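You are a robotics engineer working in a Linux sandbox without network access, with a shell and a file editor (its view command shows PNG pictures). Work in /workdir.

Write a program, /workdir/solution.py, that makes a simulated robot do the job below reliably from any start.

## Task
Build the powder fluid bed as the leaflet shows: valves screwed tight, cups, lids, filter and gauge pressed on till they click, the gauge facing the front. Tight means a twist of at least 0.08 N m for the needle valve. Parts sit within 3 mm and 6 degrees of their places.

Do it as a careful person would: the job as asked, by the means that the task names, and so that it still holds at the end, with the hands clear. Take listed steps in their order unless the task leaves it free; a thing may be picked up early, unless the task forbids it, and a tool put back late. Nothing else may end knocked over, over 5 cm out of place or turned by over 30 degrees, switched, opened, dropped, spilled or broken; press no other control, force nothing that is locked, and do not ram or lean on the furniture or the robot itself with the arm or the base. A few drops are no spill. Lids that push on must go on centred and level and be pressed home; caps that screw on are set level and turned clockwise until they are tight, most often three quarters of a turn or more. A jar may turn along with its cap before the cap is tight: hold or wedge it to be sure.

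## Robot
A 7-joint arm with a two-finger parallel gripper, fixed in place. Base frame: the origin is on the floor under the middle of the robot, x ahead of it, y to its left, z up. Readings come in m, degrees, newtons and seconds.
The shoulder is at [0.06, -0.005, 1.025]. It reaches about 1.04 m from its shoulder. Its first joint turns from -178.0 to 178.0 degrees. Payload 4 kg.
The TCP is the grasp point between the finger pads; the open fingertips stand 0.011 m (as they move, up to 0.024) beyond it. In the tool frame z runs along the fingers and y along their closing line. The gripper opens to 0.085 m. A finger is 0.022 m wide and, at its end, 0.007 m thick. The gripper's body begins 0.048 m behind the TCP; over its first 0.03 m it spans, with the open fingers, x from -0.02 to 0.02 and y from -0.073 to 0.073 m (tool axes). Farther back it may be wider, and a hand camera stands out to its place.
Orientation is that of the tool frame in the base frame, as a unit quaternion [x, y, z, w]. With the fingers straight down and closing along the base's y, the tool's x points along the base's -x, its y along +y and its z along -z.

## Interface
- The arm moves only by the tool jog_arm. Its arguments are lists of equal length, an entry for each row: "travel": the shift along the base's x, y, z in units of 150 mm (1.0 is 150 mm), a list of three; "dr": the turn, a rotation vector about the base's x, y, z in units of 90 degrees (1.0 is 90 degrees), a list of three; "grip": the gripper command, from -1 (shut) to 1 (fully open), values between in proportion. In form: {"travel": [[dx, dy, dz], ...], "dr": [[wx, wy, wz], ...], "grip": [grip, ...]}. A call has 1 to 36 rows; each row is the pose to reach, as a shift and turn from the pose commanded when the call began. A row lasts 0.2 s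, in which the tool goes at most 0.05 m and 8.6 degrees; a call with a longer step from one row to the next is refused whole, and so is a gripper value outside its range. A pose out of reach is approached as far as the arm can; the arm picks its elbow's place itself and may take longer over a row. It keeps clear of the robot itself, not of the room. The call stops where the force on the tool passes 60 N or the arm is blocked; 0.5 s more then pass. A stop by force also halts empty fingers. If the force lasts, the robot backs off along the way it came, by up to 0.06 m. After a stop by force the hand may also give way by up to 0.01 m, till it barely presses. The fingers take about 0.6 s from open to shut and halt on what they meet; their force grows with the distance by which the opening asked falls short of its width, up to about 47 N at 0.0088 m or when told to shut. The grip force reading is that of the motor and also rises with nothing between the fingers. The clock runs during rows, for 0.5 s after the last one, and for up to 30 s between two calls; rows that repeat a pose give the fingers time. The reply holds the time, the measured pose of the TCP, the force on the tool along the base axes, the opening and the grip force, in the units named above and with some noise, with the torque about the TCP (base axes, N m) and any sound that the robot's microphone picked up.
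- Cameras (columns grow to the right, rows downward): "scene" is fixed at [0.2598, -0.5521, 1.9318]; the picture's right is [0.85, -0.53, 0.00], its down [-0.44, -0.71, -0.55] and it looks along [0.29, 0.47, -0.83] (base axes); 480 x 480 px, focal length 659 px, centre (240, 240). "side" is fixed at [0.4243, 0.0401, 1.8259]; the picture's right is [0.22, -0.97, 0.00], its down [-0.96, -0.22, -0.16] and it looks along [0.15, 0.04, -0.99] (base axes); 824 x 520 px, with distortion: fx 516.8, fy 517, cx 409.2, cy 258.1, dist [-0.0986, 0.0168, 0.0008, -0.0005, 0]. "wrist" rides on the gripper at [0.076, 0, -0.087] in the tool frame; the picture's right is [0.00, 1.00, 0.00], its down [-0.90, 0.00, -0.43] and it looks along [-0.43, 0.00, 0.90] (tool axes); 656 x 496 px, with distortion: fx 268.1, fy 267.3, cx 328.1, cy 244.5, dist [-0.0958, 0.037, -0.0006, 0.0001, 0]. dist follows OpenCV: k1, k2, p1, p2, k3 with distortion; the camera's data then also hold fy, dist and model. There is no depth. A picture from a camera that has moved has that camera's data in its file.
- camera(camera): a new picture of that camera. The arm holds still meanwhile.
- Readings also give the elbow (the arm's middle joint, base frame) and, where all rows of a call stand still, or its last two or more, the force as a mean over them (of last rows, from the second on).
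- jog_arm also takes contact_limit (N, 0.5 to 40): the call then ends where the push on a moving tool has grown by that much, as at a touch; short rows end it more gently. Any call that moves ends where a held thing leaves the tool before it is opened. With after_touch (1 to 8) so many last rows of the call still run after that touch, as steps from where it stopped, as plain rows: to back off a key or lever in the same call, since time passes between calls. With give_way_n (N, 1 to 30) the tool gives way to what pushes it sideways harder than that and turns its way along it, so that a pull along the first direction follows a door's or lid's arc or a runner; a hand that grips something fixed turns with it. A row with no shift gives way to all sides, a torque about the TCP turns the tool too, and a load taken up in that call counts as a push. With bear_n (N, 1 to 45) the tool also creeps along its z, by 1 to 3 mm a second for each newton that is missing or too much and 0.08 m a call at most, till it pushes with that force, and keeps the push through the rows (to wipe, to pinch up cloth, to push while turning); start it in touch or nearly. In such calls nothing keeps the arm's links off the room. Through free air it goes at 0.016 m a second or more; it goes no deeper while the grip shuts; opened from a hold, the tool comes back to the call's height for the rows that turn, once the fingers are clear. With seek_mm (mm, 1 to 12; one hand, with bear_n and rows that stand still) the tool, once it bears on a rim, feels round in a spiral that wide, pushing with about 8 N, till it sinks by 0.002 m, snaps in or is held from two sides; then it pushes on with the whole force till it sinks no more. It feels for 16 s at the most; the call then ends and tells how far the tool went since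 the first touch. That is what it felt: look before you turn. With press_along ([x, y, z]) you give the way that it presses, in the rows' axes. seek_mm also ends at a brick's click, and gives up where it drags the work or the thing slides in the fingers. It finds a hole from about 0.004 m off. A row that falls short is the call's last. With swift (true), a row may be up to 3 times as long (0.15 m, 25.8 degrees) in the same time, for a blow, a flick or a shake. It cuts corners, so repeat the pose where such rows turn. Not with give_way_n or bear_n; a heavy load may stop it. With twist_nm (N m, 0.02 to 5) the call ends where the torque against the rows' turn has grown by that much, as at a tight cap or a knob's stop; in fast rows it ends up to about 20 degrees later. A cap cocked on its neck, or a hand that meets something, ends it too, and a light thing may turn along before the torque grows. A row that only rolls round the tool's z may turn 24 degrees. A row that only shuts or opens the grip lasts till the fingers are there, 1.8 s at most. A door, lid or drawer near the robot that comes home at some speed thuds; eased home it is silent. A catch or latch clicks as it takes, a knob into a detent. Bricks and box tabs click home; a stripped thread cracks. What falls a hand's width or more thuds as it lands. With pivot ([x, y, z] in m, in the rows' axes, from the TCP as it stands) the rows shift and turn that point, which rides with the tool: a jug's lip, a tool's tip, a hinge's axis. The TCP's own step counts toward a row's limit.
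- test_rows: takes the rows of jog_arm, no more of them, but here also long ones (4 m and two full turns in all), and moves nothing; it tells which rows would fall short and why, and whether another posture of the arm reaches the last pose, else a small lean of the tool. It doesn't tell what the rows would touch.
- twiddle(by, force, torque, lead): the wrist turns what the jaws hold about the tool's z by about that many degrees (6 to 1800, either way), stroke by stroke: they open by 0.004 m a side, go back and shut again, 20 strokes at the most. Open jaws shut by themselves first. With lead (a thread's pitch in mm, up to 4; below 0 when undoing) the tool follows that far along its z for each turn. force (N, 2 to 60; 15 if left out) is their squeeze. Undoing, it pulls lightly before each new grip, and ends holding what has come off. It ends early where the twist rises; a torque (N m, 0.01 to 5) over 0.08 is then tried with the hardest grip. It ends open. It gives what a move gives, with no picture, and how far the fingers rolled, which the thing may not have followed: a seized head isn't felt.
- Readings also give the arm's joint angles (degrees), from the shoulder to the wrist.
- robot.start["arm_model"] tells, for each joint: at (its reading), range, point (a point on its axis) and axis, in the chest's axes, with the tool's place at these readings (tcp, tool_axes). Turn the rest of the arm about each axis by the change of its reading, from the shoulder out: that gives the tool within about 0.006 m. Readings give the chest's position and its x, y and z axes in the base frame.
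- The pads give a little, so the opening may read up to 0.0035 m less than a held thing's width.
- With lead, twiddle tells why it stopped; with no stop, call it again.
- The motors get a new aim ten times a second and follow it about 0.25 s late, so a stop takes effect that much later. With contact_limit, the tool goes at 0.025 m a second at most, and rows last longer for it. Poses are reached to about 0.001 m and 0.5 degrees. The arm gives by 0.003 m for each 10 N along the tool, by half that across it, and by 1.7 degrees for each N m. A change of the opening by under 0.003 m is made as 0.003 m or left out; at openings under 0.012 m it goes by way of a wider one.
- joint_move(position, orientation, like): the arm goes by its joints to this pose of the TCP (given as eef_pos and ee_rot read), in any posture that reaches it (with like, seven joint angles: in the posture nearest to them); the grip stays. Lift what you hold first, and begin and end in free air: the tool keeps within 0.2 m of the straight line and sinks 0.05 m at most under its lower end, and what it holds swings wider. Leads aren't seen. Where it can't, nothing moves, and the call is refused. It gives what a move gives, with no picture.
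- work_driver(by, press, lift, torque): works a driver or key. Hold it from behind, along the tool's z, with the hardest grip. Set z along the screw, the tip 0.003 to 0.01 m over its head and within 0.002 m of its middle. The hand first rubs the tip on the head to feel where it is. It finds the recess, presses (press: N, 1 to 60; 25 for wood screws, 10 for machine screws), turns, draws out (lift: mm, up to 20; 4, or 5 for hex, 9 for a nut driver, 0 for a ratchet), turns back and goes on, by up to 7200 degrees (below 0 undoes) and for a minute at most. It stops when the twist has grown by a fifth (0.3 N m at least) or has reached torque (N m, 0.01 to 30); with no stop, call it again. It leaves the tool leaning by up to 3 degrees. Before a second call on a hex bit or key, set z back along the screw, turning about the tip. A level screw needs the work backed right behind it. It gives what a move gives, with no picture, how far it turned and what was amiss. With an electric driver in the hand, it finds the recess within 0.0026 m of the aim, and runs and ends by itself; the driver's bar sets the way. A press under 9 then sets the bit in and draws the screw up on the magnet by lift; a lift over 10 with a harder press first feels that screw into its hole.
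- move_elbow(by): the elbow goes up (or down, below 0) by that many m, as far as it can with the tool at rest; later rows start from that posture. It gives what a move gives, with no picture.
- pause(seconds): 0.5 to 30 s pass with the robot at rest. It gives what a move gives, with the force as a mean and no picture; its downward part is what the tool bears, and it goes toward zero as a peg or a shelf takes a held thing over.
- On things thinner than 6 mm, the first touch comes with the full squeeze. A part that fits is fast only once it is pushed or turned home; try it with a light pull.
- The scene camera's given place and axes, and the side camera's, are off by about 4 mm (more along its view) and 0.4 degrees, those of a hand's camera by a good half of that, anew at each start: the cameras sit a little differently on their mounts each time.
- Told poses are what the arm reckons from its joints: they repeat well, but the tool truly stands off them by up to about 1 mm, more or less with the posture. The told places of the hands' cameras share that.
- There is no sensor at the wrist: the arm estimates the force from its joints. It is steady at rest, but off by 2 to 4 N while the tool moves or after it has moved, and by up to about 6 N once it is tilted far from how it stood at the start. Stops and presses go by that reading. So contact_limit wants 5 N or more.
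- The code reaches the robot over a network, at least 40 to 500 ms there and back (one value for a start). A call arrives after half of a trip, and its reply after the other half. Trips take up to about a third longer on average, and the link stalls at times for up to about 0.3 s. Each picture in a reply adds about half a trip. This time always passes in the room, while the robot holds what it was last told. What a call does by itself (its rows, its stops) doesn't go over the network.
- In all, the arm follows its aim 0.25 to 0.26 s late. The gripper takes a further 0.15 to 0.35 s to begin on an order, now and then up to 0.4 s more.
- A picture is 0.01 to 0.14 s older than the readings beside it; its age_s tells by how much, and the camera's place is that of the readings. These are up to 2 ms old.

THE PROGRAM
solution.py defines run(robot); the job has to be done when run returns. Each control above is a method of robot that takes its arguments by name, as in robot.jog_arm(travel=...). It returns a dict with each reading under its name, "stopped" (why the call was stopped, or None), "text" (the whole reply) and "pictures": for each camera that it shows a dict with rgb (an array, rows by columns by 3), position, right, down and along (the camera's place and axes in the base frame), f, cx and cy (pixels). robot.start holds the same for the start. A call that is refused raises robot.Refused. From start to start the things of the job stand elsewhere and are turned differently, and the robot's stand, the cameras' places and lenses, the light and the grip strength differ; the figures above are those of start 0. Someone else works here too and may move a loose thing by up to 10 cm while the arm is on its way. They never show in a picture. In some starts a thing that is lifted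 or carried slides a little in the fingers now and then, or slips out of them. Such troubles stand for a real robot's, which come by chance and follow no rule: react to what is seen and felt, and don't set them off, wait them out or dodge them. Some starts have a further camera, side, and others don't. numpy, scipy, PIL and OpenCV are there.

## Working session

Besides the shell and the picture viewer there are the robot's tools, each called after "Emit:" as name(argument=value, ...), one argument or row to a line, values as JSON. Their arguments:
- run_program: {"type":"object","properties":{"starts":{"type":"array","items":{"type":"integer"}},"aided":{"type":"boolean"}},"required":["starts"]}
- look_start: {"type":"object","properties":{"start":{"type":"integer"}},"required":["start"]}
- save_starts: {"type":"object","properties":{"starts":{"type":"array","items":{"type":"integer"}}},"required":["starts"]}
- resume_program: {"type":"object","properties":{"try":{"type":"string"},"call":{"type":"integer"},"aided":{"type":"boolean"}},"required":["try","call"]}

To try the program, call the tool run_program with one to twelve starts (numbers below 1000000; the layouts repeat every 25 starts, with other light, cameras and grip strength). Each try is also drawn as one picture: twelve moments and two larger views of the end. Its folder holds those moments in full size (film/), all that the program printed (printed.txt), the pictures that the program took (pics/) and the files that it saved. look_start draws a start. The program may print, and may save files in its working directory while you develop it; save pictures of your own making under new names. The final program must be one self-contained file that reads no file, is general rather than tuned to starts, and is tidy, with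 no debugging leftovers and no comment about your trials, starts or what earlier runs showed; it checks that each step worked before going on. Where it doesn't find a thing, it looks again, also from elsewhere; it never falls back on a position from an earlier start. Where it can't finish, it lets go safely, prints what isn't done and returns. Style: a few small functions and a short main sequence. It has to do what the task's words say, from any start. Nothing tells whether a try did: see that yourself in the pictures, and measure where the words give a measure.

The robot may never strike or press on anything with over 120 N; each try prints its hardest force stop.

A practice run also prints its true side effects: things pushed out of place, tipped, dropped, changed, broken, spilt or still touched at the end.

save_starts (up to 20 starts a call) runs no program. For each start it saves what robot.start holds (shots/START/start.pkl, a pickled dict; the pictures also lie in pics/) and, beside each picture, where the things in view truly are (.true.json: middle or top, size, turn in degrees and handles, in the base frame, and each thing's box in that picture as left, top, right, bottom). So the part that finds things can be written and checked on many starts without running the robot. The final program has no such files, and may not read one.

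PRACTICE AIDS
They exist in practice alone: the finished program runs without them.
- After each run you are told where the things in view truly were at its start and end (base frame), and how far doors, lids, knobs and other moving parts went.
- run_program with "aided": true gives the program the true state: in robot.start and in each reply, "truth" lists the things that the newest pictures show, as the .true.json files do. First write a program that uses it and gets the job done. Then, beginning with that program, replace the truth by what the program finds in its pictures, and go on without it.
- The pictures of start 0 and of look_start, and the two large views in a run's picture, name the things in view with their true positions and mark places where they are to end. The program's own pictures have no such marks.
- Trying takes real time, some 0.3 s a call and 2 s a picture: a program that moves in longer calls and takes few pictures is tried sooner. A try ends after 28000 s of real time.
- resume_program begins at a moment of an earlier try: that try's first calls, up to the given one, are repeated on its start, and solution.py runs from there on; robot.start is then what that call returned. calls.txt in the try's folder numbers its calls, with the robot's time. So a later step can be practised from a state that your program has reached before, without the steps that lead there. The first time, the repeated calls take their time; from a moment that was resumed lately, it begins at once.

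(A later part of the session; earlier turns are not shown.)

Emit:
run_program(
  starts=[84,85,86,78,80,83],
  aided=true,
)

```text
start 84: the program ran to its end; ended at 1126 s after 493 calls; force stops 0; side effects: none; picture: runs/022_start84/film.png
truly, at the start (base frame, m): fluid bed base middle [0.717, 0.058, 0.765], turned -5.0 degrees; porous disc middle [0.623, 0.445, 0.763], turned 12.0 degrees; porous disc middle [0.636, 0.38, 0.763], turned 12.0 degrees; porous disc middle [0.65, 0.316, 0.763], turned 12.0 degrees; powder cup middle [0.782, 0.349, 0.788], turned -78.0 degrees; cup lid middle [0.7, -0.177, 0.765], turned -83.0 degrees; needle valve middle [0.623, -0.126, 0.772], turned -83.0 degrees; powder cup middle [0.757, 0.467, 0.788], turned -78.0 degrees; cup lid middle [0.708, -0.243, 0.765], turned -83.0 degrees; needle valve middle [0.63, -0.186, 0.772], turned -83.0 degrees; powder cup middle [0.711, 0.396, 0.788], turned -78.0 degrees; cup lid middle [0.692, -0.112, 0.765], turned -83.0 degrees; needle valve middle [0.638, -0.245, 0.772], turned -83.0 degrees; air gauge middle [0.783, -0.212, 0.787], turned -83.0 degrees; air filter middle [0.743, -0.111, 0.766], turned -178.0 degrees
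truly, at the end (base frame, m): fluid bed base middle [0.717, 0.058, 0.765], turned -5.0 degrees; porous disc middle [0.748, 0.086, 0.801], turned 4.0 degrees; porous disc middle [0.749, 0.086, 0.791], turned -4.0 degrees; porous disc middle [0.665, 0.093, 0.791], turned -16.0 degrees; powder cup middle [0.782, 0.349, 0.788], turned -78.0 degrees; cup lid middle [0.7, -0.177, 0.765], turned -83.0 degrees; needle valve middle [0.659, 0.023, 0.783], turned -90.0 degrees; powder cup middle [0.757, 0.467, 0.788], turned -78.0 degrees; cup lid middle [0.708, -0.243, 0.765], turned -83.0 degrees; needle valve middle [0.743, 0.016, 0.783], turned -63.0 degrees; powder cup middle [0.711, 0.396, 0.788], turned -78.0 degrees; cup lid middle [0.692, -0.112, 0.765], turned -83.0 degrees; needle valve middle [0.828, 0.009, 0.783], turned -64.0 degrees; air gauge middle [0.783, -0.212, 0.787], turned -83.0 degrees; air filter middle [0.744, -0.111, 0.766], turned 4.0 degrees; valve and lid board middle [0.698, -0.178, 0.753], turned -83.0 degrees
Trying again: the arm was stopped on its way.
Trying again: the arm was stopped on its way.
Trying again: the hand cannot get at the disc.
Trying again: the hand cannot get at the disc.
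Trying again: the hand cannot get at the disc.
Trying again: the hand cannot get at the disc.
Trying again: the hand cannot get at the disc.
Trying again: the hand cannot get at the disc.
Trying again: the hand cannot get at the disc.
Trying again: the hand cannot get at the disc.
Trying again: the hand cannot get at the disc.
Not done: disc, purple cup, orange cup, green cup, purple lid, orange lid, green lid, filter, gauge
cpu 152 calls 493 t 1125.6

start 85: the program ran to its end; ended at 2118 s after 990 calls; force stops 0; side effects: none; picture: runs/022_start85/film.png
truly, at the start (base frame, m): fluid bed base middle [0.674, 0.042, 0.765], turned -167.0 degrees; porous disc middle [0.59, 0.358, 0.763], turned -2.0 degrees; porous disc middle [0.588, 0.292, 0.763], turned -2.0 degrees; porous disc middle [0.586, 0.226, 0.763], turned -2.0 degrees; powder cup middle [0.723, 0.229, 0.788], turned -92.0 degrees; cup lid middle [0.694, -0.319, 0.765], turned -83.0 degrees; needle valve middle [0.617, -0.269, 0.772], turned -83.0 degrees; powder cup middle [0.726, 0.349, 0.788], turned -92.0 degrees; cup lid middle [0.702, -0.385, 0.765], turned -83.0 degrees; needle valve middle [0.625, -0.328, 0.772], turned -83.0 degrees; powder cup middle [0.664, 0.29, 0.788], turned -92.0 degrees; cup lid middle [0.686, -0.254, 0.765], turned -83.0 degrees; needle valve middle [0.601, -0.38, 0.765], turned -36.0 degrees; air gauge middle [0.777, -0.354, 0.787], turned -83.0 degrees; air filter middle [0.766, -0.265, 0.788], turned -83.0 degrees
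truly, at the end (base frame, m): fluid bed base middle [0.671, 0.033, 0.765], turned -166.0 degrees; porous disc middle [0.59, 0.358, 0.763], turned -2.0 degrees; porous disc middle [0.588, 0.292, 0.763], turned -2.0 degrees; porous disc middle [0.586, 0.226, 0.763], turned -2.0 degrees; powder cup middle [0.549, 0.131, 0.776], turned -101.0 degrees; cup lid middle [0.694, -0.319, 0.765], turned -83.0 degrees; needle valve middle [0.715, 0.085, 0.783], turned -49.0 degrees; powder cup middle [0.726, 0.349, 0.788], turned -92.0 degrees; cup lid middle [0.703, -0.385, 0.765], turned -83.0 degrees; needle valve middle [0.632, 0.065, 0.783], turned 132.0 degrees; powder cup middle [0.664, 0.29, 0.788], turned -92.0 degrees; cup lid middle [0.686, -0.254, 0.765], turned -83.0 degrees; needle valve middle [0.873, -0.012, 0.753], turned -156.0 degrees; air gauge middle [0.777, -0.354, 0.787], turned -83.0 degrees; air filter middle [0.766, -0.265, 0.788], turned -83.0 degrees; cup and disc board middle [0.656, 0.291, 0.749], turned -92.0 degrees
Trying again: the arm was stopped on its way.
Trying again: the arm was stopped on its way.
Trying again: the arm was stopped on its way.
Trying again: the arm was stopped on its way.
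Trying again: not found: valve.
Trying again: not found: valve.
Not done: valve, disc, disc, disc, purple cup, orange cup, green cup, purple lid, orange lid, green lid, filter, gauge
cpu 439 calls 990 t 2117.4

start 86: the program ran to its end; ended at 1272 s after 713 calls; force stops 0; side effects: none; picture: runs/022_start86/film.png
truly, at the start (base frame, m): fluid bed base middle [0.674, 0.134, 0.765], turned -12.0 degrees; porous disc middle [0.593, 0.48, 0.763], turned -10.0 degrees; porous disc middle [0.581, 0.415, 0.763], turned -10.0 degrees; porous disc middle [0.57, 0.35, 0.763], turned -10.0 degrees; powder cup middle [0.726, 0.347, 0.777], turned 56.0 degrees; cup lid middle [0.655, -0.16, 0.765], turned -65.0 degrees; needle valve middle [0.567, -0.136, 0.772], turned -65.0 degrees; powder cup middle [0.738, 0.448, 0.777], turned 131.0 degrees; cup lid middle [0.683, -0.22, 0.765], turned -65.0 degrees; needle valve middle [0.592, -0.19, 0.772], turned -65.0 degrees; powder cup middle [0.656, 0.402, 0.788], turned -100.0 degrees; cup lid middle [0.627, -0.1, 0.765], turned -65.0 degrees; needle valve middle [0.617, -0.244, 0.772], turned -65.0 degrees; air gauge middle [0.745, -0.168, 0.787], turned -65.0 degrees; air filter middle [0.677, -0.098, 0.766], turned -176.0 degrees; valve and lid board middle [0.654, -0.161, 0.753], turned -65.0 degrees
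truly, at the end (base frame, m): fluid bed base middle [0.673, 0.133, 0.765], turned -12.0 degrees; porous disc middle [0.789, 0.145, 0.794], turned -34.0 degrees; porous disc middle [0.71, 0.156, 0.791], turned -25.0 degrees; porous disc middle [0.627, 0.174, 0.791], turned -24.0 degrees; powder cup middle [0.723, 0.349, 0.777], turned 138.0 degrees; cup lid middle [0.655, -0.16, 0.765], turned -65.0 degrees; needle valve middle [0.777, 0.07, 0.783], turned -49.0 degrees; powder cup middle [0.735, 0.445, 0.777], turned -147.0 degrees; cup lid middle [0.683, -0.22, 0.765], turned -65.0 degrees; needle valve middle [0.694, 0.088, 0.783], turned -43.0 degrees; powder cup middle [0.656, 0.402, 0.788], turned -100.0 degrees; cup lid middle [0.627, -0.1, 0.765], turned -65.0 degrees; needle valve middle [0.611, 0.106, 0.783], turned -26.0 degrees; air gauge middle [0.745, -0.168, 0.787], turned -65.0 degrees; air filter middle [0.677, -0.098, 0.766], turned -176.0 degrees; valve and lid board middle [0.654, -0.161, 0.753], turned -65.0 degrees
Trying again: the arm was stopped on its way.
Trying again: not found: disc.
Trying again: not found: disc.
Trying again: not found: disc.
Trying again: not found: disc.
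Trying again: not found: disc.
Trying again: not found: disc.
Trying again: not found: disc.
Trying again: not found: disc.
Not done: disc, purple cup, orange cup, green cup, purple lid, orange lid, green lid, filter, gauge
cpu 148 calls 713 t 1271.5

start 78: the program ran to its end; ended at 1199 s after 617 calls; force stops 0; side effects: none; picture: runs/022_start78/film.png
truly, at the start (base frame, m): fluid bed base middle [0.678, 0.074, 0.765], turned 149.0 degrees; porous disc middle [0.571, 0.412, 0.763], turned 11.0 degrees; porous disc middle [0.583, 0.348, 0.763], turned 11.0 degrees; porous disc middle [0.596, 0.283, 0.763], turned 11.0 degrees; powder cup middle [0.742, 0.333, 0.777], turned 92.0 degrees; cup lid middle [0.649, -0.279, 0.765], turned -95.0 degrees; needle valve middle [0.584, -0.213, 0.772], turned -95.0 degrees; powder cup middle [0.729, 0.414, 0.777], turned -53.0 degrees; cup lid middle [0.642, -0.345, 0.765], turned -95.0 degrees; needle valve middle [0.579, -0.272, 0.772], turned -95.0 degrees; powder cup middle [0.658, 0.362, 0.788], turned -79.0 degrees; cup lid middle [0.655, -0.213, 0.765], turned -95.0 degrees; needle valve middle [0.573, -0.332, 0.772], turned -95.0 degrees; air gauge middle [0.722, -0.331, 0.787], turned -95.0 degrees; air filter middle [0.73, -0.241, 0.788], turned -95.0 degrees; valve and lid board middle [0.647, -0.279, 0.753], turned -95.0 degrees
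truly, at the end (base frame, m): fluid bed base middle [0.678, 0.073, 0.765], turned 149.0 degrees; porous disc middle [0.636, 0.062, 0.791], turned -15.0 degrees; porous disc middle [0.71, 0.018, 0.791], turned -21.0 degrees; porous disc middle [0.596, 0.283, 0.763], turned 11.0 degrees; powder cup middle [0.738, 0.333, 0.777], turned 174.0 degrees; cup lid middle [0.649, -0.278, 0.765], turned -95.0 degrees; needle valve middle [0.673, 0.122, 0.783], turned -60.0 degrees; powder cup middle [0.726, 0.412, 0.777], turned -135.0 degrees; cup lid middle [0.642, -0.344, 0.765], turned -95.0 degrees; needle valve middle [0.6, 0.167, 0.783], turned 167.0 degrees; powder cup middle [0.658, 0.362, 0.788], turned -79.0 degrees; cup lid middle [0.655, -0.212, 0.765], turned -95.0 degrees; needle valve middle [0.746, 0.078, 0.783], turned -58.0 degrees; air gauge middle [0.722, -0.33, 0.787], turned -95.0 degrees; air filter middle [0.574, -0.331, 0.788], turned -112.0 degrees; valve and lid board middle [0.647, -0.278, 0.753], turned -95.0 degrees
Trying again: the arm was stopped on its way.
Trying again: the hand cannot get at the disc.
Trying again: the hand cannot get at the disc.
Trying again: the hand cannot get at the disc.
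Trying again: the hand cannot get at the disc.
Trying again: the hand cannot get at the disc.
Trying again: the hand cannot get at the disc.
Trying again: the hand cannot get at the disc.
Not done: disc, disc, purple cup, orange cup, green cup, purple lid, orange lid, green lid, filter, gauge
cpu 219 calls 617 t 1199.1

start 80: the program ran to its end; ended at 1128 s after 500 calls; force stops 0; side effects: wf valve3 on the floor; picture: runs/022_start80/film.png
truly, at the start (base frame, m): fluid bed base middle [0.568, -0.08, 0.765], turned -35.0 degrees; porous disc middle [0.471, 0.288, 0.763], turned 13.0 degrees; porous disc middle [0.485, 0.224, 0.763], turned 13.0 degrees; porous disc middle [0.5, 0.159, 0.763], turned 13.0 degrees; powder cup middle [0.631, 0.195, 0.788], turned -77.0 degrees; cup lid middle [0.565, -0.368, 0.765], turned -101.0 degrees; needle valve middle [0.508, -0.295, 0.772], turned -101.0 degrees; powder cup middle [0.605, 0.312, 0.788], turned -77.0 degrees; cup lid middle [0.552, -0.432, 0.765], turned -101.0 degrees; needle valve middle [0.497, -0.354, 0.772], turned -101.0 degrees; powder cup middle [0.538, 0.263, 0.777], turned 115.0 degrees; cup lid middle [0.578, -0.303, 0.765], turned -101.0 degrees; needle valve middle [0.485, -0.413, 0.772], turned -101.0 degrees; air gauge middle [0.633, -0.427, 0.787], turned -101.0 degrees; air filter middle [0.651, -0.339, 0.788], turned -101.0 degrees; cup and disc board middle [0.552, 0.239, 0.749], turned -77.0 degrees
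truly, at the end (base frame, m): fluid bed base middle [0.571, -0.074, 0.765], turned -34.0 degrees; porous disc middle [0.471, 0.288, 0.763], turned 13.0 degrees; porous disc middle [0.485, 0.224, 0.763], turned 13.0 degrees; porous disc middle [0.5, 0.159, 0.763], turned 13.0 degrees; powder cup middle [0.631, 0.195, 0.788], turned -77.0 degrees; cup lid middle [0.565, -0.368, 0.765], turned -101.0 degrees; needle valve middle [0.503, -0.077, 0.783], turned -53.0 degrees; powder cup middle [0.605, 0.312, 0.788], turned -77.0 degrees; cup lid middle [0.552, -0.432, 0.765], turned -101.0 degrees; needle valve middle [0.574, -0.124, 0.783], turned -88.0 degrees; powder cup middle [0.671, 0.036, 0.765], turned -90.0 degrees; cup lid middle [0.566, -0.305, 0.765], turned -152.0 degrees; needle valve middle [0.092, -0.214, 0.013], turned 158.0 degrees; air gauge middle [0.633, -0.427, 0.787], turned -101.0 degrees; air filter middle [0.651, -0.339, 0.788], turned -101.0 degrees; cup and disc board middle [0.552, 0.239, 0.749], turned -77.0 degrees
Trying again: the arm was stopped on its way.
Trying again: not found: valve.
Trying again: not found: valve.
Trying again: the arm was stopped on its way.
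Trying again: the hand cannot get at the valve.
Trying again: the hand cannot get at the valve.
Trying again: the hand cannot get at the valve.
Not done: valve, disc, disc, disc, purple cup, orange cup, green cup, purple lid, orange lid, green lid, filter, gauge
cpu 211 calls 500 t 1127.9

start 83: the program ran to its end; ended at 1179 s after 628 calls; force stops 0; side effects: none; picture: runs/022_start83/film.png
truly, at the start (base frame, m): fluid bed base middle [0.673, 0.083, 0.765], turned -93.0 degrees; porous disc middle [0.539, 0.455, 0.763], turned 10.0 degrees; porous disc middle [0.55, 0.39, 0.763], turned 10.0 degrees; porous disc middle [0.561, 0.325, 0.763], turned 10.0 degrees; powder cup middle [0.716, 0.334, 0.777], turned 92.0 degrees; cup lid middle [0.618, -0.23, 0.765], turned -95.0 degrees; needle valve middle [0.554, -0.164, 0.772], turned -95.0 degrees; powder cup middle [0.674, 0.472, 0.788], turned -80.0 degrees; cup lid middle [0.612, -0.296, 0.765], turned -95.0 degrees; needle valve middle [0.548, -0.223, 0.772], turned -95.0 degrees; powder cup middle [0.625, 0.403, 0.788], turned -80.0 degrees; cup lid middle [0.624, -0.164, 0.765], turned -95.0 degrees; needle valve middle [0.518, -0.262, 0.765], turned 27.0 degrees; air gauge middle [0.691, -0.282, 0.787], turned -95.0 degrees; air filter middle [0.7, -0.193, 0.788], turned -95.0 degrees
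truly, at the end (base frame, m): fluid bed base middle [0.671, 0.082, 0.765], turned -93.0 degrees; porous disc middle [0.67, 0.098, 0.769], turned -144.0 degrees; porous disc middle [0.696, -0.034, 0.791], turned -12.0 degrees; porous disc middle [0.704, 0.135, 0.791], turned -9.0 degrees; powder cup middle [0.705, 0.136, 0.81], turned -170.0 degrees; cup lid middle [0.705, 0.136, 0.853], turned -55.0 degrees; needle valve middle [0.635, 0.14, 0.783], turned -77.0 degrees; powder cup middle [0.7, 0.051, 0.81], turned -120.0 degrees; cup lid middle [0.762, 0.004, 0.757], turned -168.0 degrees; needle valve middle [0.63, 0.055, 0.783], turned -60.0 degrees; powder cup middle [0.695, -0.034, 0.81], turned 150.0 degrees; cup lid middle [0.695, -0.034, 0.853], turned -91.0 degrees; needle valve middle [0.625, -0.03, 0.783], turned 104.0 degrees; air gauge middle [0.691, -0.282, 0.787], turned -95.0 degrees; air filter middle [0.7, -0.192, 0.788], turned -95.0 degrees; valve and lid board middle [0.616, -0.23, 0.753], turned -95.0 degrees
Trying again: the arm was stopped on its way.
Trying again: the arm was stopped on its way.
Trying again: the arm was stopped on its way.
Trying again: the hand cannot get at the orange lid.
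Trying again: the hand cannot get at the orange lid.
Trying again: the hand cannot get at the orange lid.
Trying again: the hand cannot get at the orange lid.
Trying again: the hand cannot get at the orange lid.
Trying again: the hand cannot get at the orange lid.
Trying again: the hand cannot get at the orange lid.
Trying again: the hand cannot get at the orange lid.
Trying again: the hand cannot get at the orange lid.
Not done: orange lid, filter, gauge
cpu 212 calls 628 t 1179.1
```

```bash
cd /workdir && ls && cat build.py && wc -l src/*.py && df -h /workdir | tail -1
```

```text
build.py
dev
pics
runs
shots
solution.py
src
start0
v
import glob,sys
src=''.join(open(f).read() for f in sorted(glob.glob('/workdir/src/*.py')))
open('/workdir/dev/core.py','w').write(src)
if len(sys.argv)>1: open('/workdir/solution.py','w').write(src+''.join('\n\n'+open(f).read() for f in sys.argv[1:] if f!='final'))
   60 src/a_head.py
  157 src/b_shapes.py
   91 src/c_models.py
  125 src/d_view.py
  160 src/e_match.py
  175 src/f_find.py
  127 src/g_arm.py
  211 src/h_scene.py
  228 src/i_plan.py
  269 src/j_act.py
   72 src/k_main.py
 1675 total
/dev/vda        252G  5.8G   76G   8% /
```

```bash
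cd /workdir && cat src/a_head.py src/b_shapes.py src/c_models.py src/d_view.py
```

```text
"""Builds the powder fluid bed: valves, discs, cups, lids, then filter and gauge."""
import copy
import itertools
import re
from contextlib import suppress
from dataclasses import dataclass, replace
from functools import lru_cache

import cv2
import numpy as np
from scipy.spatial.transform import Rotation

MM = 0.001
X, Y, Z = np.eye(3)


# ---------------------------------------------------------------- poses (4 x 4 matrices)

def unit(v):
    return np.asarray(v, float) / np.maximum(np.linalg.norm(v, axis=-1, keepdims=True), 1e-12)


def dist(a, b=0.0):
    return np.linalg.norm(np.asarray(a, float) - b, axis=-1)


def angle(a, b):
    return np.degrees(np.arccos(np.clip(np.sum(unit(a) * unit(b), axis=-1), -1, 1)))


def pose(position=(0, 0, 0), axes=np.eye(3)):
    result = np.eye(4)
    result[:3, :3], result[:3, 3] = axes, position
    return result


def spin(axis, degrees):
    return pose(axes=Rotation.from_rotvec(unit(axis) * degrees, degrees=True).as_matrix())


def inverse(frame):
    return pose(-frame[:3, :3].T @ frame[:3, 3], frame[:3, :3].T)


def apply(frame, points):
    return np.asarray(points, float) @ frame[:3, :3].T + frame[:3, 3]


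def shifted(frame, by):
    return pose(by) @ frame


def rotation_between(start, end):
    return Rotation.from_matrix(end[:3, :3] @ start[:3, :3].T).as_rotvec(degrees=True)


def nudged(frame, step, about):
    """The frame shifted by step[:3] and turned by step[3:] (radians) about a point."""
    turned = pose(about + step[:3], Rotation.from_rotvec(step[3:]).as_matrix())
    return turned @ pose(-about) @ frame


# ---------------------------------------------------------------- shapes

class Round:
    """A solid of revolution. Its profile runs from the bottom round the outside to the top,
    as (radius, height, colour) in mm; a colour is that of the band that ends at its point."""
    CELL, MARGIN = 0.25 * MM, 16 * MM

    def __init__(self, profile, frame=np.eye(4)):
        self.frame, self.back = frame, inverse(frame)
        self.corners = np.array([point[:2] for point in profile], float) * MM
        self.colours = [point[2] for point in profile[1:]]
        self.normals = unit(np.diff(self.corners, axis=0)[:, ::-1] * [1, -1])
        self.table = self._tabulate()

    def _tabulate(self):
        self.low = np.array([0, self.corners[:, 1].min() - self.MARGIN])
        high = self.corners.max(0) + self.MARGIN
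        grid = np.stack(np.meshgrid(*(np.arange(a, b, self.CELL) for a, b in zip(self.low, high)),
                                    indexing="ij"), -1)
        gap, inside = np.inf, False
        for a, b in zip(self.corners, self.corners[1:]):
            share = np.clip((grid - a) @ (b - a) / dist(b, a) ** 2, 0, 1)
            gap = np.minimum(gap, dist(grid, a + share[..., None] * (b - a)))
            if a[1] != b[1]:
                crossing = a[0] + (grid[..., 1] - a[1]) * (b[0] - a[0]) / (b[1] - a[1])
                inside ^= ((a[1] > grid[..., 1]) != (b[1] > grid[..., 1])) & (grid[..., 0] < crossing)
        return np.where(inside, -gap, gap)

    def moved(self, frame):
        twin = copy.copy(self)
        twin.frame, twin.back = frame @ self.frame, inverse(frame @ self.frame)
        return twin

    def distance(self, points):
        local = apply(self.back, points)
        cell = np.stack([np.hypot(local[..., 0], local[..., 1]), local[..., 2] - self.low[1]]) / self.CELL
        row, column = (np.clip(c + 0.5, 0, n - 1).astype(int) for c, n in zip(cell, self.table.shape))
        beyond = np.maximum(np.hypot(cell[0] - row, cell[1] - column) - 1, 0) * self.CELL
        return self.table[row, column] + beyond

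    def _at(self, radius, height, turn):
        """Vectors with these radial and axial parts at these angles, in the shape's axes."""
        parts = np.broadcast_arrays(radius * np.cos(turn), radius * np.sin(turn), height)
        return np.stack(parts, -1) @ self.frame[:3, :3].T

    def skin(self, spacing):
        """Yields points, normals and colour for each band."""
        for a, b, normal, colour in zip(self.corners, self.corners[1:], self.normals, self.colours):
            rings = max(1, round(dist(a, b) / spacing))
            for k in range(rings):
                spot = a + (b - a) * (k + 0.5) / rings
                count = max(3, round(2 * np.pi * spot[0] * dist(a, b) / rings / spacing ** 2))
                turn = np.arange(count) * 2 * np.pi / count + k
                yield self._at(*spot, turn) + self.frame[:3, 3], self._at(*normal, turn), colour

    def outline(self, eye, spacing):
        """Yields the edges that face the eye: points, tangents, and for either side of them
        a direction into the surface and its colour (None where the surface turns away)."""
        local = apply(self.back, eye)
        origin = self.frame[:3, 3]
        for k, (corner, normal, colour) in enumerate(zip(self.corners, self.normals, self.colours)):
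            along = self.corners[k + 1] - corner
            if corner[0] > 0 and k > 0:
                count = max(8, round(2 * np.pi * corner[0] / spacing))
                turn = np.arange(count) * 2 * np.pi / count
                points = self._at(*corner, turn) + origin
                before, after = (np.sum(self._at(*n, turn) * unit(eye - points), -1) > 0.03
                                 for n in (self.normals[k - 1], normal))
                convex = self.normals[k - 1] @ along < 0
                crease = self.colours[k - 1] != colour or self.normals[k - 1] @ normal < 0.6
                rows = ((before & after & crease, along, colour, self.colours[k - 1]),
                        (after & ~before & convex, along, colour, None),
                        (before & ~after & convex, self.corners[k - 1] - corner, self.colours[k - 1], None))
                for chosen, inward, inner, outer in rows:
                    if chosen.any():
                        at = turn[chosen]
                        yield points[chosen], self._at(1, 0, at + np.pi / 2), self._at(*unit(inward), at), inner, outer
            if normal[0] > 0.1:
                cosine = (normal @ corner - normal[1] * local[2]) / (normal[0] * np.hypot(*local[:2]) + 1e-9)
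                count = round(dist(along) / spacing)
                if abs(cosine) < 1 and count:
                    spots = corner + along * ((np.arange(count) + 0.5) / count)[:, None]
                    for side in (-1, 1):
                        turn = np.full(count, np.arctan2(local[1], local[0]) + side * np.arccos(cosine))
                        yield (self._at(*spots.T, turn) + origin, self._at(*unit(along), turn),
                               self._at(-1, 0, turn), colour, None)


class Block:
    """An upright box between two corners, given in mm. Its colour is that of its top."""

    def __init__(self, low, high, colour=None):
        self.low, self.high, self.colour = np.array(low) * MM, np.array(high) * MM, colour

    def distance(self, points):
        over = np.maximum(self.low - points, points - self.high)
        return dist(np.maximum(over, 0)) + np.minimum(over.max(-1), 0)

    def entry(self, eye, rays):
        """How far each ray goes until it enters the box."""
        ends = (np.array([self.low, self.high])[:, None] - eye) / (rays + 1e-12)
        near, far = ends.min(0).max(-1), ends.max(0).min(-1)
        return np.where((0 < near) & (near < far), near, np.inf)

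    def skin(self, spacing):
        ticks = [np.linspace(a, b, 2 + int((b - a) / spacing)) for a, b in zip(self.low, self.high)]
        grid = np.stack(np.meshgrid(*ticks), -1).reshape(-1, 3)
        for axis, (end, sign) in itertools.product(range(3), ((self.low, -1), (self.high, 1))):
            points = grid[np.isclose(grid[:, axis], end[axis])]
            yield points, np.tile(sign * np.eye(3)[axis], (len(points), 1)), self.colour

    def outline(self, eye, spacing):
        for axis, (end, sign) in itertools.product(range(2), ((self.low, 1), (self.high, -1))):
            ticks = np.arange(self.low[1 - axis] + spacing, self.high[1 - axis], 3 * spacing)
            points = np.tile(self.high, (len(ticks), 1))
            points[:, axis], points[:, 1 - axis] = end[axis], ticks
            tangent, inward = (np.tile(v, (len(ticks), 1)) for v in (np.eye(3)[1 - axis], sign * np.eye(3)[axis]))
            if self.colour and len(ticks):
                yield points, tangent, inward, self.colour, None


class Shape:
    """A rigid thing made of solids, in a frame of its own."""

    def __init__(self, *solids, spacing=2.5 * MM):
        self.solids, self.spacing = solids, spacing
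        bands = [band for solid in solids for band in solid.skin(spacing)]
        points, normals = (np.vstack([band[k] for band in bands]) for k in range(2))
        colours = np.concatenate([[band[2]] * len(band[0]) for band in bands])
        bare = self.distance(points + MM * normals) > 0.3 * MM
        self.points, self.normals, self.colours = points[bare], normals[bare], colours[bare]
        self.middle = (self.points.min(0) + self.points.max(0)) / 2
        self.radius = dist(self.points, self.middle).max() + MM

    def distance(self, points):
        return np.min([solid.distance(points) for solid in self.solids], axis=0)

    def hides(self, points, eye, margin=-0.3 * MM):
        """Which of the points this shape hides from the eye (both in the shape's frame)."""
        rays, hidden = unit(eye - points), np.zeros(len(points), bool)
        depth, alive = np.full(len(points), 0.8 * MM), np.arange(len(points))
        while len(alive):
            gap = self.distance(points[alive] + depth[alive, None] * rays[alive])
            hidden[alive] = gap < margin
            depth[alive] += np.maximum(gap, 1.2 * MM)
            limit = np.minimum(dist(points[alive], self.middle) + self.radius, dist(points[alive], eye) - 25 * MM)
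            alive = alive[~hidden[alive] & (depth[alive] < limit)]
        return hidden

    def outline(self, eye):
        edges = [edge for solid in self.solids for edge in solid.outline(eye, self.spacing)]
        arrays = [np.vstack([edge[k] for edge in edges]) for k in range(3)]
        arrays += [np.concatenate([[edge[k]] * len(edge[0]) for edge in edges]) for k in (3, 4)]
        seen = ~self.hides(arrays[0], eye)
        return [array[seen] for array in arrays]


# ---------------------------------------------------------------- the kit and the hand, in mm

HUES = ("purple", "orange", "green")
SOCKETS = {hue: (x, 30) for hue, x in zip(HUES, (-55, 30, 115))}
VALVE_PORTS = [(x, -40) for x, _ in SOCKETS.values()]
PORTS = {"filter": (-128, -35), "gauge": (-128, 35)}
RACK_HOLES = [(-45, 80), (45, 80), (-60, -68), (0, -68), (60, -68)]
PEDESTALS = [(-66, -68), (0, -68), (66, -68)]
BOARD_TOP, RACK_TOP, PEDESTAL_TOP, PORT_TOP, STEM = 12, 27, 18, 38, 12


def at(spot, height=0):
    return pose(np.array([*spot, height]) * MM)


def up(height):
    return at((0, 0), height)


def turned(colour, *corners):
    return [(radius, height, colour) for radius, height in corners]


def cup_shape(hue):
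    return Shape(Round(turned("white", (21.5, 0), (25.5, 0), (25.5, 26), (24.6, 29.4)) + turned(hue, (24.6, 63.3))
                       + turned("white", (24.6, 72), (20.7, 72))
                       + turned("hollow", (20.7, 27), (15.5, 25), (15.5, 22), (21.5, 22), (21.5, 0))))


def base_shape():
    sockets = [Round(turned(hue, (0, 24), (27, 24), (27, 34), (20.6, 34))
                     + turned("grey", (20.6, 50), (18.2, 50), (18.2, 46), (3.9, 46))
                     + turned("black", (0, 46)), at(spot)) for hue, spot in SOCKETS.items()]
    ports = [Round(turned("brass", (0, 24), (9, 24), (9, 38), (4.9, 38), (4.2, 36.7))
                   + turned("hollow", (4.2, 25), (0, 25)), at(spot)) for spot in VALVE_PORTS + list(PORTS.values())]
    return Shape(Block((-160, -70, 0), (160, 70, 24)), *sockets, *ports, spacing=3.5 * MM)


def rack_hole(spot):
    return Round(turned("wood", (0, 20), (6, 20), (6, RACK_TOP + 0.4), (4.2, RACK_TOP + 0.4))
                 + turned("hollow", (0, RACK_TOP + 0.4)), at(spot))


def board_shape(*solids):
    return Shape(Block((-100, -110, 0), (100, 110, BOARD_TOP), "wood"),
                 Block((-45, -106, 0), (45, -92, BOARD_TOP + 0.5), "paper"), *solids, spacing=4 * MM)


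SHAPES = {
    "valve": Shape(Round(turned("brass", (0, 0), (1.6, 0), (3.4, 2.5), (3.4, 12), (7, 12), (7, 20))
                         + turned("black", (12.6, 20), (12.6, 33), (11.8, 34), (0, 34))), spacing=1.5 * MM),
    "disc": Shape(Round(turned("cream", (0, 0), (16.6, 0), (16.6, 9.8), (0, 9.8))), spacing=2 * MM),
    "filter": Shape(Round(turned("brass", (0, 0), (2.7, 0), (3.6, 1.2), (3.6, 12), (6.8, 12), (6.8, 18))
                          + turned("blue", (12, 18), (13.75, 20.3), (13.75, 52.8), (12, 55), (3.2, 55))
                          + turned("brass", (3.2, 60), (2.2, 67), (0, 67))), spacing=2 * MM),
    "gauge": Shape(Round(turned("brass", (0, 0), (2.6, 0), (3.4, 1.2), (3.4, 12), (6.6, 12), (6.6, 17.5),
                                (4.8, 17.5), (4.8, 27), (0, 27))),
                   Round(turned("black", (0, -10), (19.7, -10), (19.7, 10), (18.1, 10)) + turned("dial", (0, 10)),
                         up(45) @ spin(X, 90)), spacing=2 * MM),
    **{f"{hue} cup": cup_shape(hue) for hue in HUES},
    **{f"{hue} lid": Shape(Round(turned(hue, (0, 0), (19.5, 0), (19.5, 6), (25.75, 6), (25.75, 11.6),
                                        (8.6, 11.6), (8.6, 26.2), (0, 26.2)))) for hue in HUES},
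    "base": base_shape(),
    "rack board": board_shape(*(Block((-85, y - 11, 0), (85, y + 11, RACK_TOP), "wood") for y in (-68, 80)),
                              *map(rack_hole, RACK_HOLES)),
    "cup board": board_shape(*(Round(turned("wood", (0, 0), (12, 0), (12, PEDESTAL_TOP), (0, PEDESTAL_TOP)), at(spot))
                               for spot in PEDESTALS)),
    "leaflet": Shape(Block((-210, 0, -3), (210, 292, 0), "paper"), spacing=10 * MM),
}


def fingertip(opening):
    """How far the fingertips stand beyond the TCP."""
    return np.sqrt(0.0575 ** 2 - (opening / 2 - 0.0055) ** 2) - 0.0330


@lru_cache(maxsize=None)
def hand_shape(opening_mm):
    half, tip = opening_mm / 2, fingertip(opening_mm * MM) / MM
    finger = [((-11, half, tip - 37.5), (11, half + 7.3, tip)),
              ((-8, half + 4, tip - 40), (8, half + 11, tip - 10)),
              ((-8, half + 4, tip - 44), (8, half + 15, tip - 26)),
              ((-18, half + 2, tip - 60), (18, half + 16, tip - 38)),
              ((-14, half + 2, tip - 60), (14, half + 32, tip - 44))]
    mirrored = [((a, -e, c), (d, -b, f)) for (a, b, c), (d, e, f) in finger]
    body = [((-20, -73, -100), (20, 73, -49)), ((-37, -38, -145), (37, 38, -72)),
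            ((-62, -20, -135), (-30, 20, -88)), ((60, -18, -122), (106, 18, -76)),
            ((30, -50, -178), (88, 50, -140)), ((-46, -46, -330), (46, 46, -145))]
    return Shape(*(Block(*corners) for corners in finger + mirrored + body), spacing=6 * MM)


# ---------------------------------------------------------------- pictures

TABLE = 0.74
ANY_HUE = (-9, 369)
COLOURS = {  # ranges of hue, saturation and brightness, with the grey of the table as 1
    "purple": ((245, 295), (0.28, 9), (0.3, 9)),
    "orange": ((8, 28), (0.48, 9), (0.5, 9)),
    "green": ((65, 115), (0.35, 9), (0.25, 9)),
    "blue": ((205, 235), (0.33, 9), (0.3, 9)),
    "brass": ((32, 52), (0.48, 9), (0.3, 9)),
    "wood": ((28, 41), (0.33, 0.55), (0.6, 2.2)),
    "cream": ((36, 56), (0.22, 0.335), (1.1, 9)),
    "white": ((10, 70), (0.035, 0.21), (0.6, 9)),
    "paper": ((10, 70), (0.045, 0.2), (1.0, 9)),
    "dial": (ANY_HUE, (-9, 0.24), (0.9, 9)),
    "glare": (ANY_HUE, (-9, 0.07), (1.4, 9)),
    "black": (ANY_HUE, (-9, 0.3), (-9, 0.7)),
    "grey": (ANY_HUE, (-9, 0.12), (0.55, 1.5)),
}
SOFTNESS = (4, 0.04, 0.15)
GLOSS = 0.38  # black plastic that mirrors the light looks grey


def colour_layers(picture):
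    """How much each pixel has each of the colours, from 0 to 255."""
    hue, saturation, brightness = cv2.split(cv2.cvtColor(picture, cv2.COLOR_RGB2HSV))
    channels, layers = (hue, saturation * np.minimum(brightness / 0.6, 1), brightness), {}
    for colour, ranges in COLOURS.items():
        share = 255
        for channel, (low, high), soft in zip(channels, ranges, SOFTNESS):
            share = share * np.clip(0.5 + np.minimum(channel - low, high - channel) / soft, 0, 1)
        layers[colour] = share.astype(np.uint8)
    layers["black"] = np.maximum(layers["black"], (GLOSS * layers["grey"]).astype(np.uint8))
    return layers


class View:
    """A picture of the hand camera. The mount is the measured correction of its told place."""

    def __init__(self, picture, tool, opening, mount, cast=None):
        self.told = pose(picture["position"], np.column_stack([picture[k] for k in ("right", "down", "along")]))
        self.lens = np.array([[picture["f"], 0, picture["cx"]], [0, picture.get("fy", picture["f"]), picture["cy"]],
                              [0, 0, 1]])
        self.distortion = np.array(picture.get("dist", np.zeros(5)), float)
        self.rgb, self.tool = picture["rgb"], tool
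        self.size = np.array(self.rgb.shape[1::-1])
        self.remount(mount)
        self.hand_depth = self._hand_depth(opening)
        self.balance(cast)

    @property
    def grid(self):
        return np.stack(np.meshgrid(*(np.arange(1.5, n, 4) for n in self.size)), -1)

    @property
    def free(self):
        return np.isinf(self.hand_depth)

    def remount(self, mount):
        self.frame = self.told @ mount
        self.eye = self.frame[:3, 3]

    def _hand_depth(self, opening):
        rays, eye = self.rays(self.grid) @ self.tool[:3, :3], apply(inverse(self.tool), self.eye)
        depth = np.min([block.entry(eye, rays) for block in hand_shape(round(opening / MM)).solids], axis=0)
        depth = cv2.erode(np.minimum(depth, 9).astype(np.float32).reshape(self.grid.shape[:2]), np.ones((3, 3)))
        return cv2.resize(np.where(depth < 9, depth, np.inf), tuple(self.size), interpolation=cv2.INTER_NEAREST)

    def cover(self, points):
        """Counts what these points span as a part of the hand."""
        cv2.fillConvexPoly(self.hand_depth, cv2.convexHull(self.project(points).round().astype(np.int32)), 0)
        self.hand_depth = cv2.erode(self.hand_depth, np.ones((7, 7)))

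    def balance(self, cast):
        """Evens out colour cast and brightness, so that the table is a neutral 1."""
        smooth = cv2.GaussianBlur(self.rgb.astype(np.float32), (0, 0), 0.7)
        grid = self.grid.reshape(-1, 2).astype(int)
        free = self.free[grid[:, 1], grid[:, 0]]
        middle = free & np.all(np.abs(self.on_level(grid, TABLE)[:, :2] - [0.67, 0]) < [0.2, 0.55], -1)
        pixels = smooth[tuple(grid[middle if middle.sum() > 1000 else free].T[::-1])]
        self.cast = np.ones(3) if cast is None else cast
        for limit in (0.25, 0.1) if cast is None else (0.1,):
            even = pixels / self.cast
            saturation = 1 - even.min(1) / (even.max(1) + 1e-6)
            plain = (saturation <= max(limit, np.percentile(saturation, 5))) & (even.max(1) > 0.4 * np.median(even))
            grey = np.median(pixels[plain], axis=0)
            self.cast = grey / grey.mean() if cast is None else cast
        self.even = (smooth / (self.cast * grey.mean())).astype(np.float32)
        self.layers = colour_layers(self.even)

    def project(self, points, frame=None):
        local = apply(inverse(self.frame if frame is None else frame), points)
        flat = np.clip(local[..., :2] / np.maximum(local[..., 2:], 1e-4), -1.7, 1.7)
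        k1, k2, p1, p2, k3 = self.distortion
        square = np.sum(flat ** 2, -1, keepdims=True)
        bent = flat * (1 + square * (k1 + square * (k2 + square * k3)) + 2 * (flat @ [p2, p1])[..., None])
        return (bent + square * [p2, p1]) * np.diag(self.lens)[:2] + self.lens[:2, 2]

    def rays(self, pixels):
        flat = cv2.undistortPoints(np.reshape(pixels, (-1, 1, 2)).astype(float), self.lens, self.distortion)[:, 0]
        return unit(np.column_stack([flat, np.ones(len(flat))])) @ self.frame[:3, :3].T

    def on_level(self, pixels, height):
        rays = self.rays(pixels)
        return self.eye + rays * (height - self.eye[2]) / np.minimum(rays[:, 2:], -1e-3)

    def sees(self, points, others=()):
        pixels = self.project(points)
        seen = np.all((pixels > 4) & (pixels < self.size - 5), -1) & ((points - self.eye) @ self.frame[:3, 2] > 0)
        column, row = np.clip(pixels, 0, self.size - 1).astype(int).T
        seen &= dist(points, self.eye) < self.hand_depth[row, column]
        for thing in others:
            if seen.any():
                rays, offset = unit(points - self.eye), thing.middle - self.eye
                near = np.flatnonzero(seen & (dist(np.cross(rays, offset)) < thing.shape.radius))
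                back = inverse(thing.frame)
                seen[near] = ~thing.shape.hides(apply(back, points[near]), apply(back, self.eye))
        return seen


def sample(image, pixels):
    flat = np.asarray(pixels, np.float32).reshape(len(pixels), -1, 2)
    return cv2.remap(image, flat, None, cv2.INTER_LINEAR).reshape(*pixels.shape[:-1], *image.shape[2:])
```

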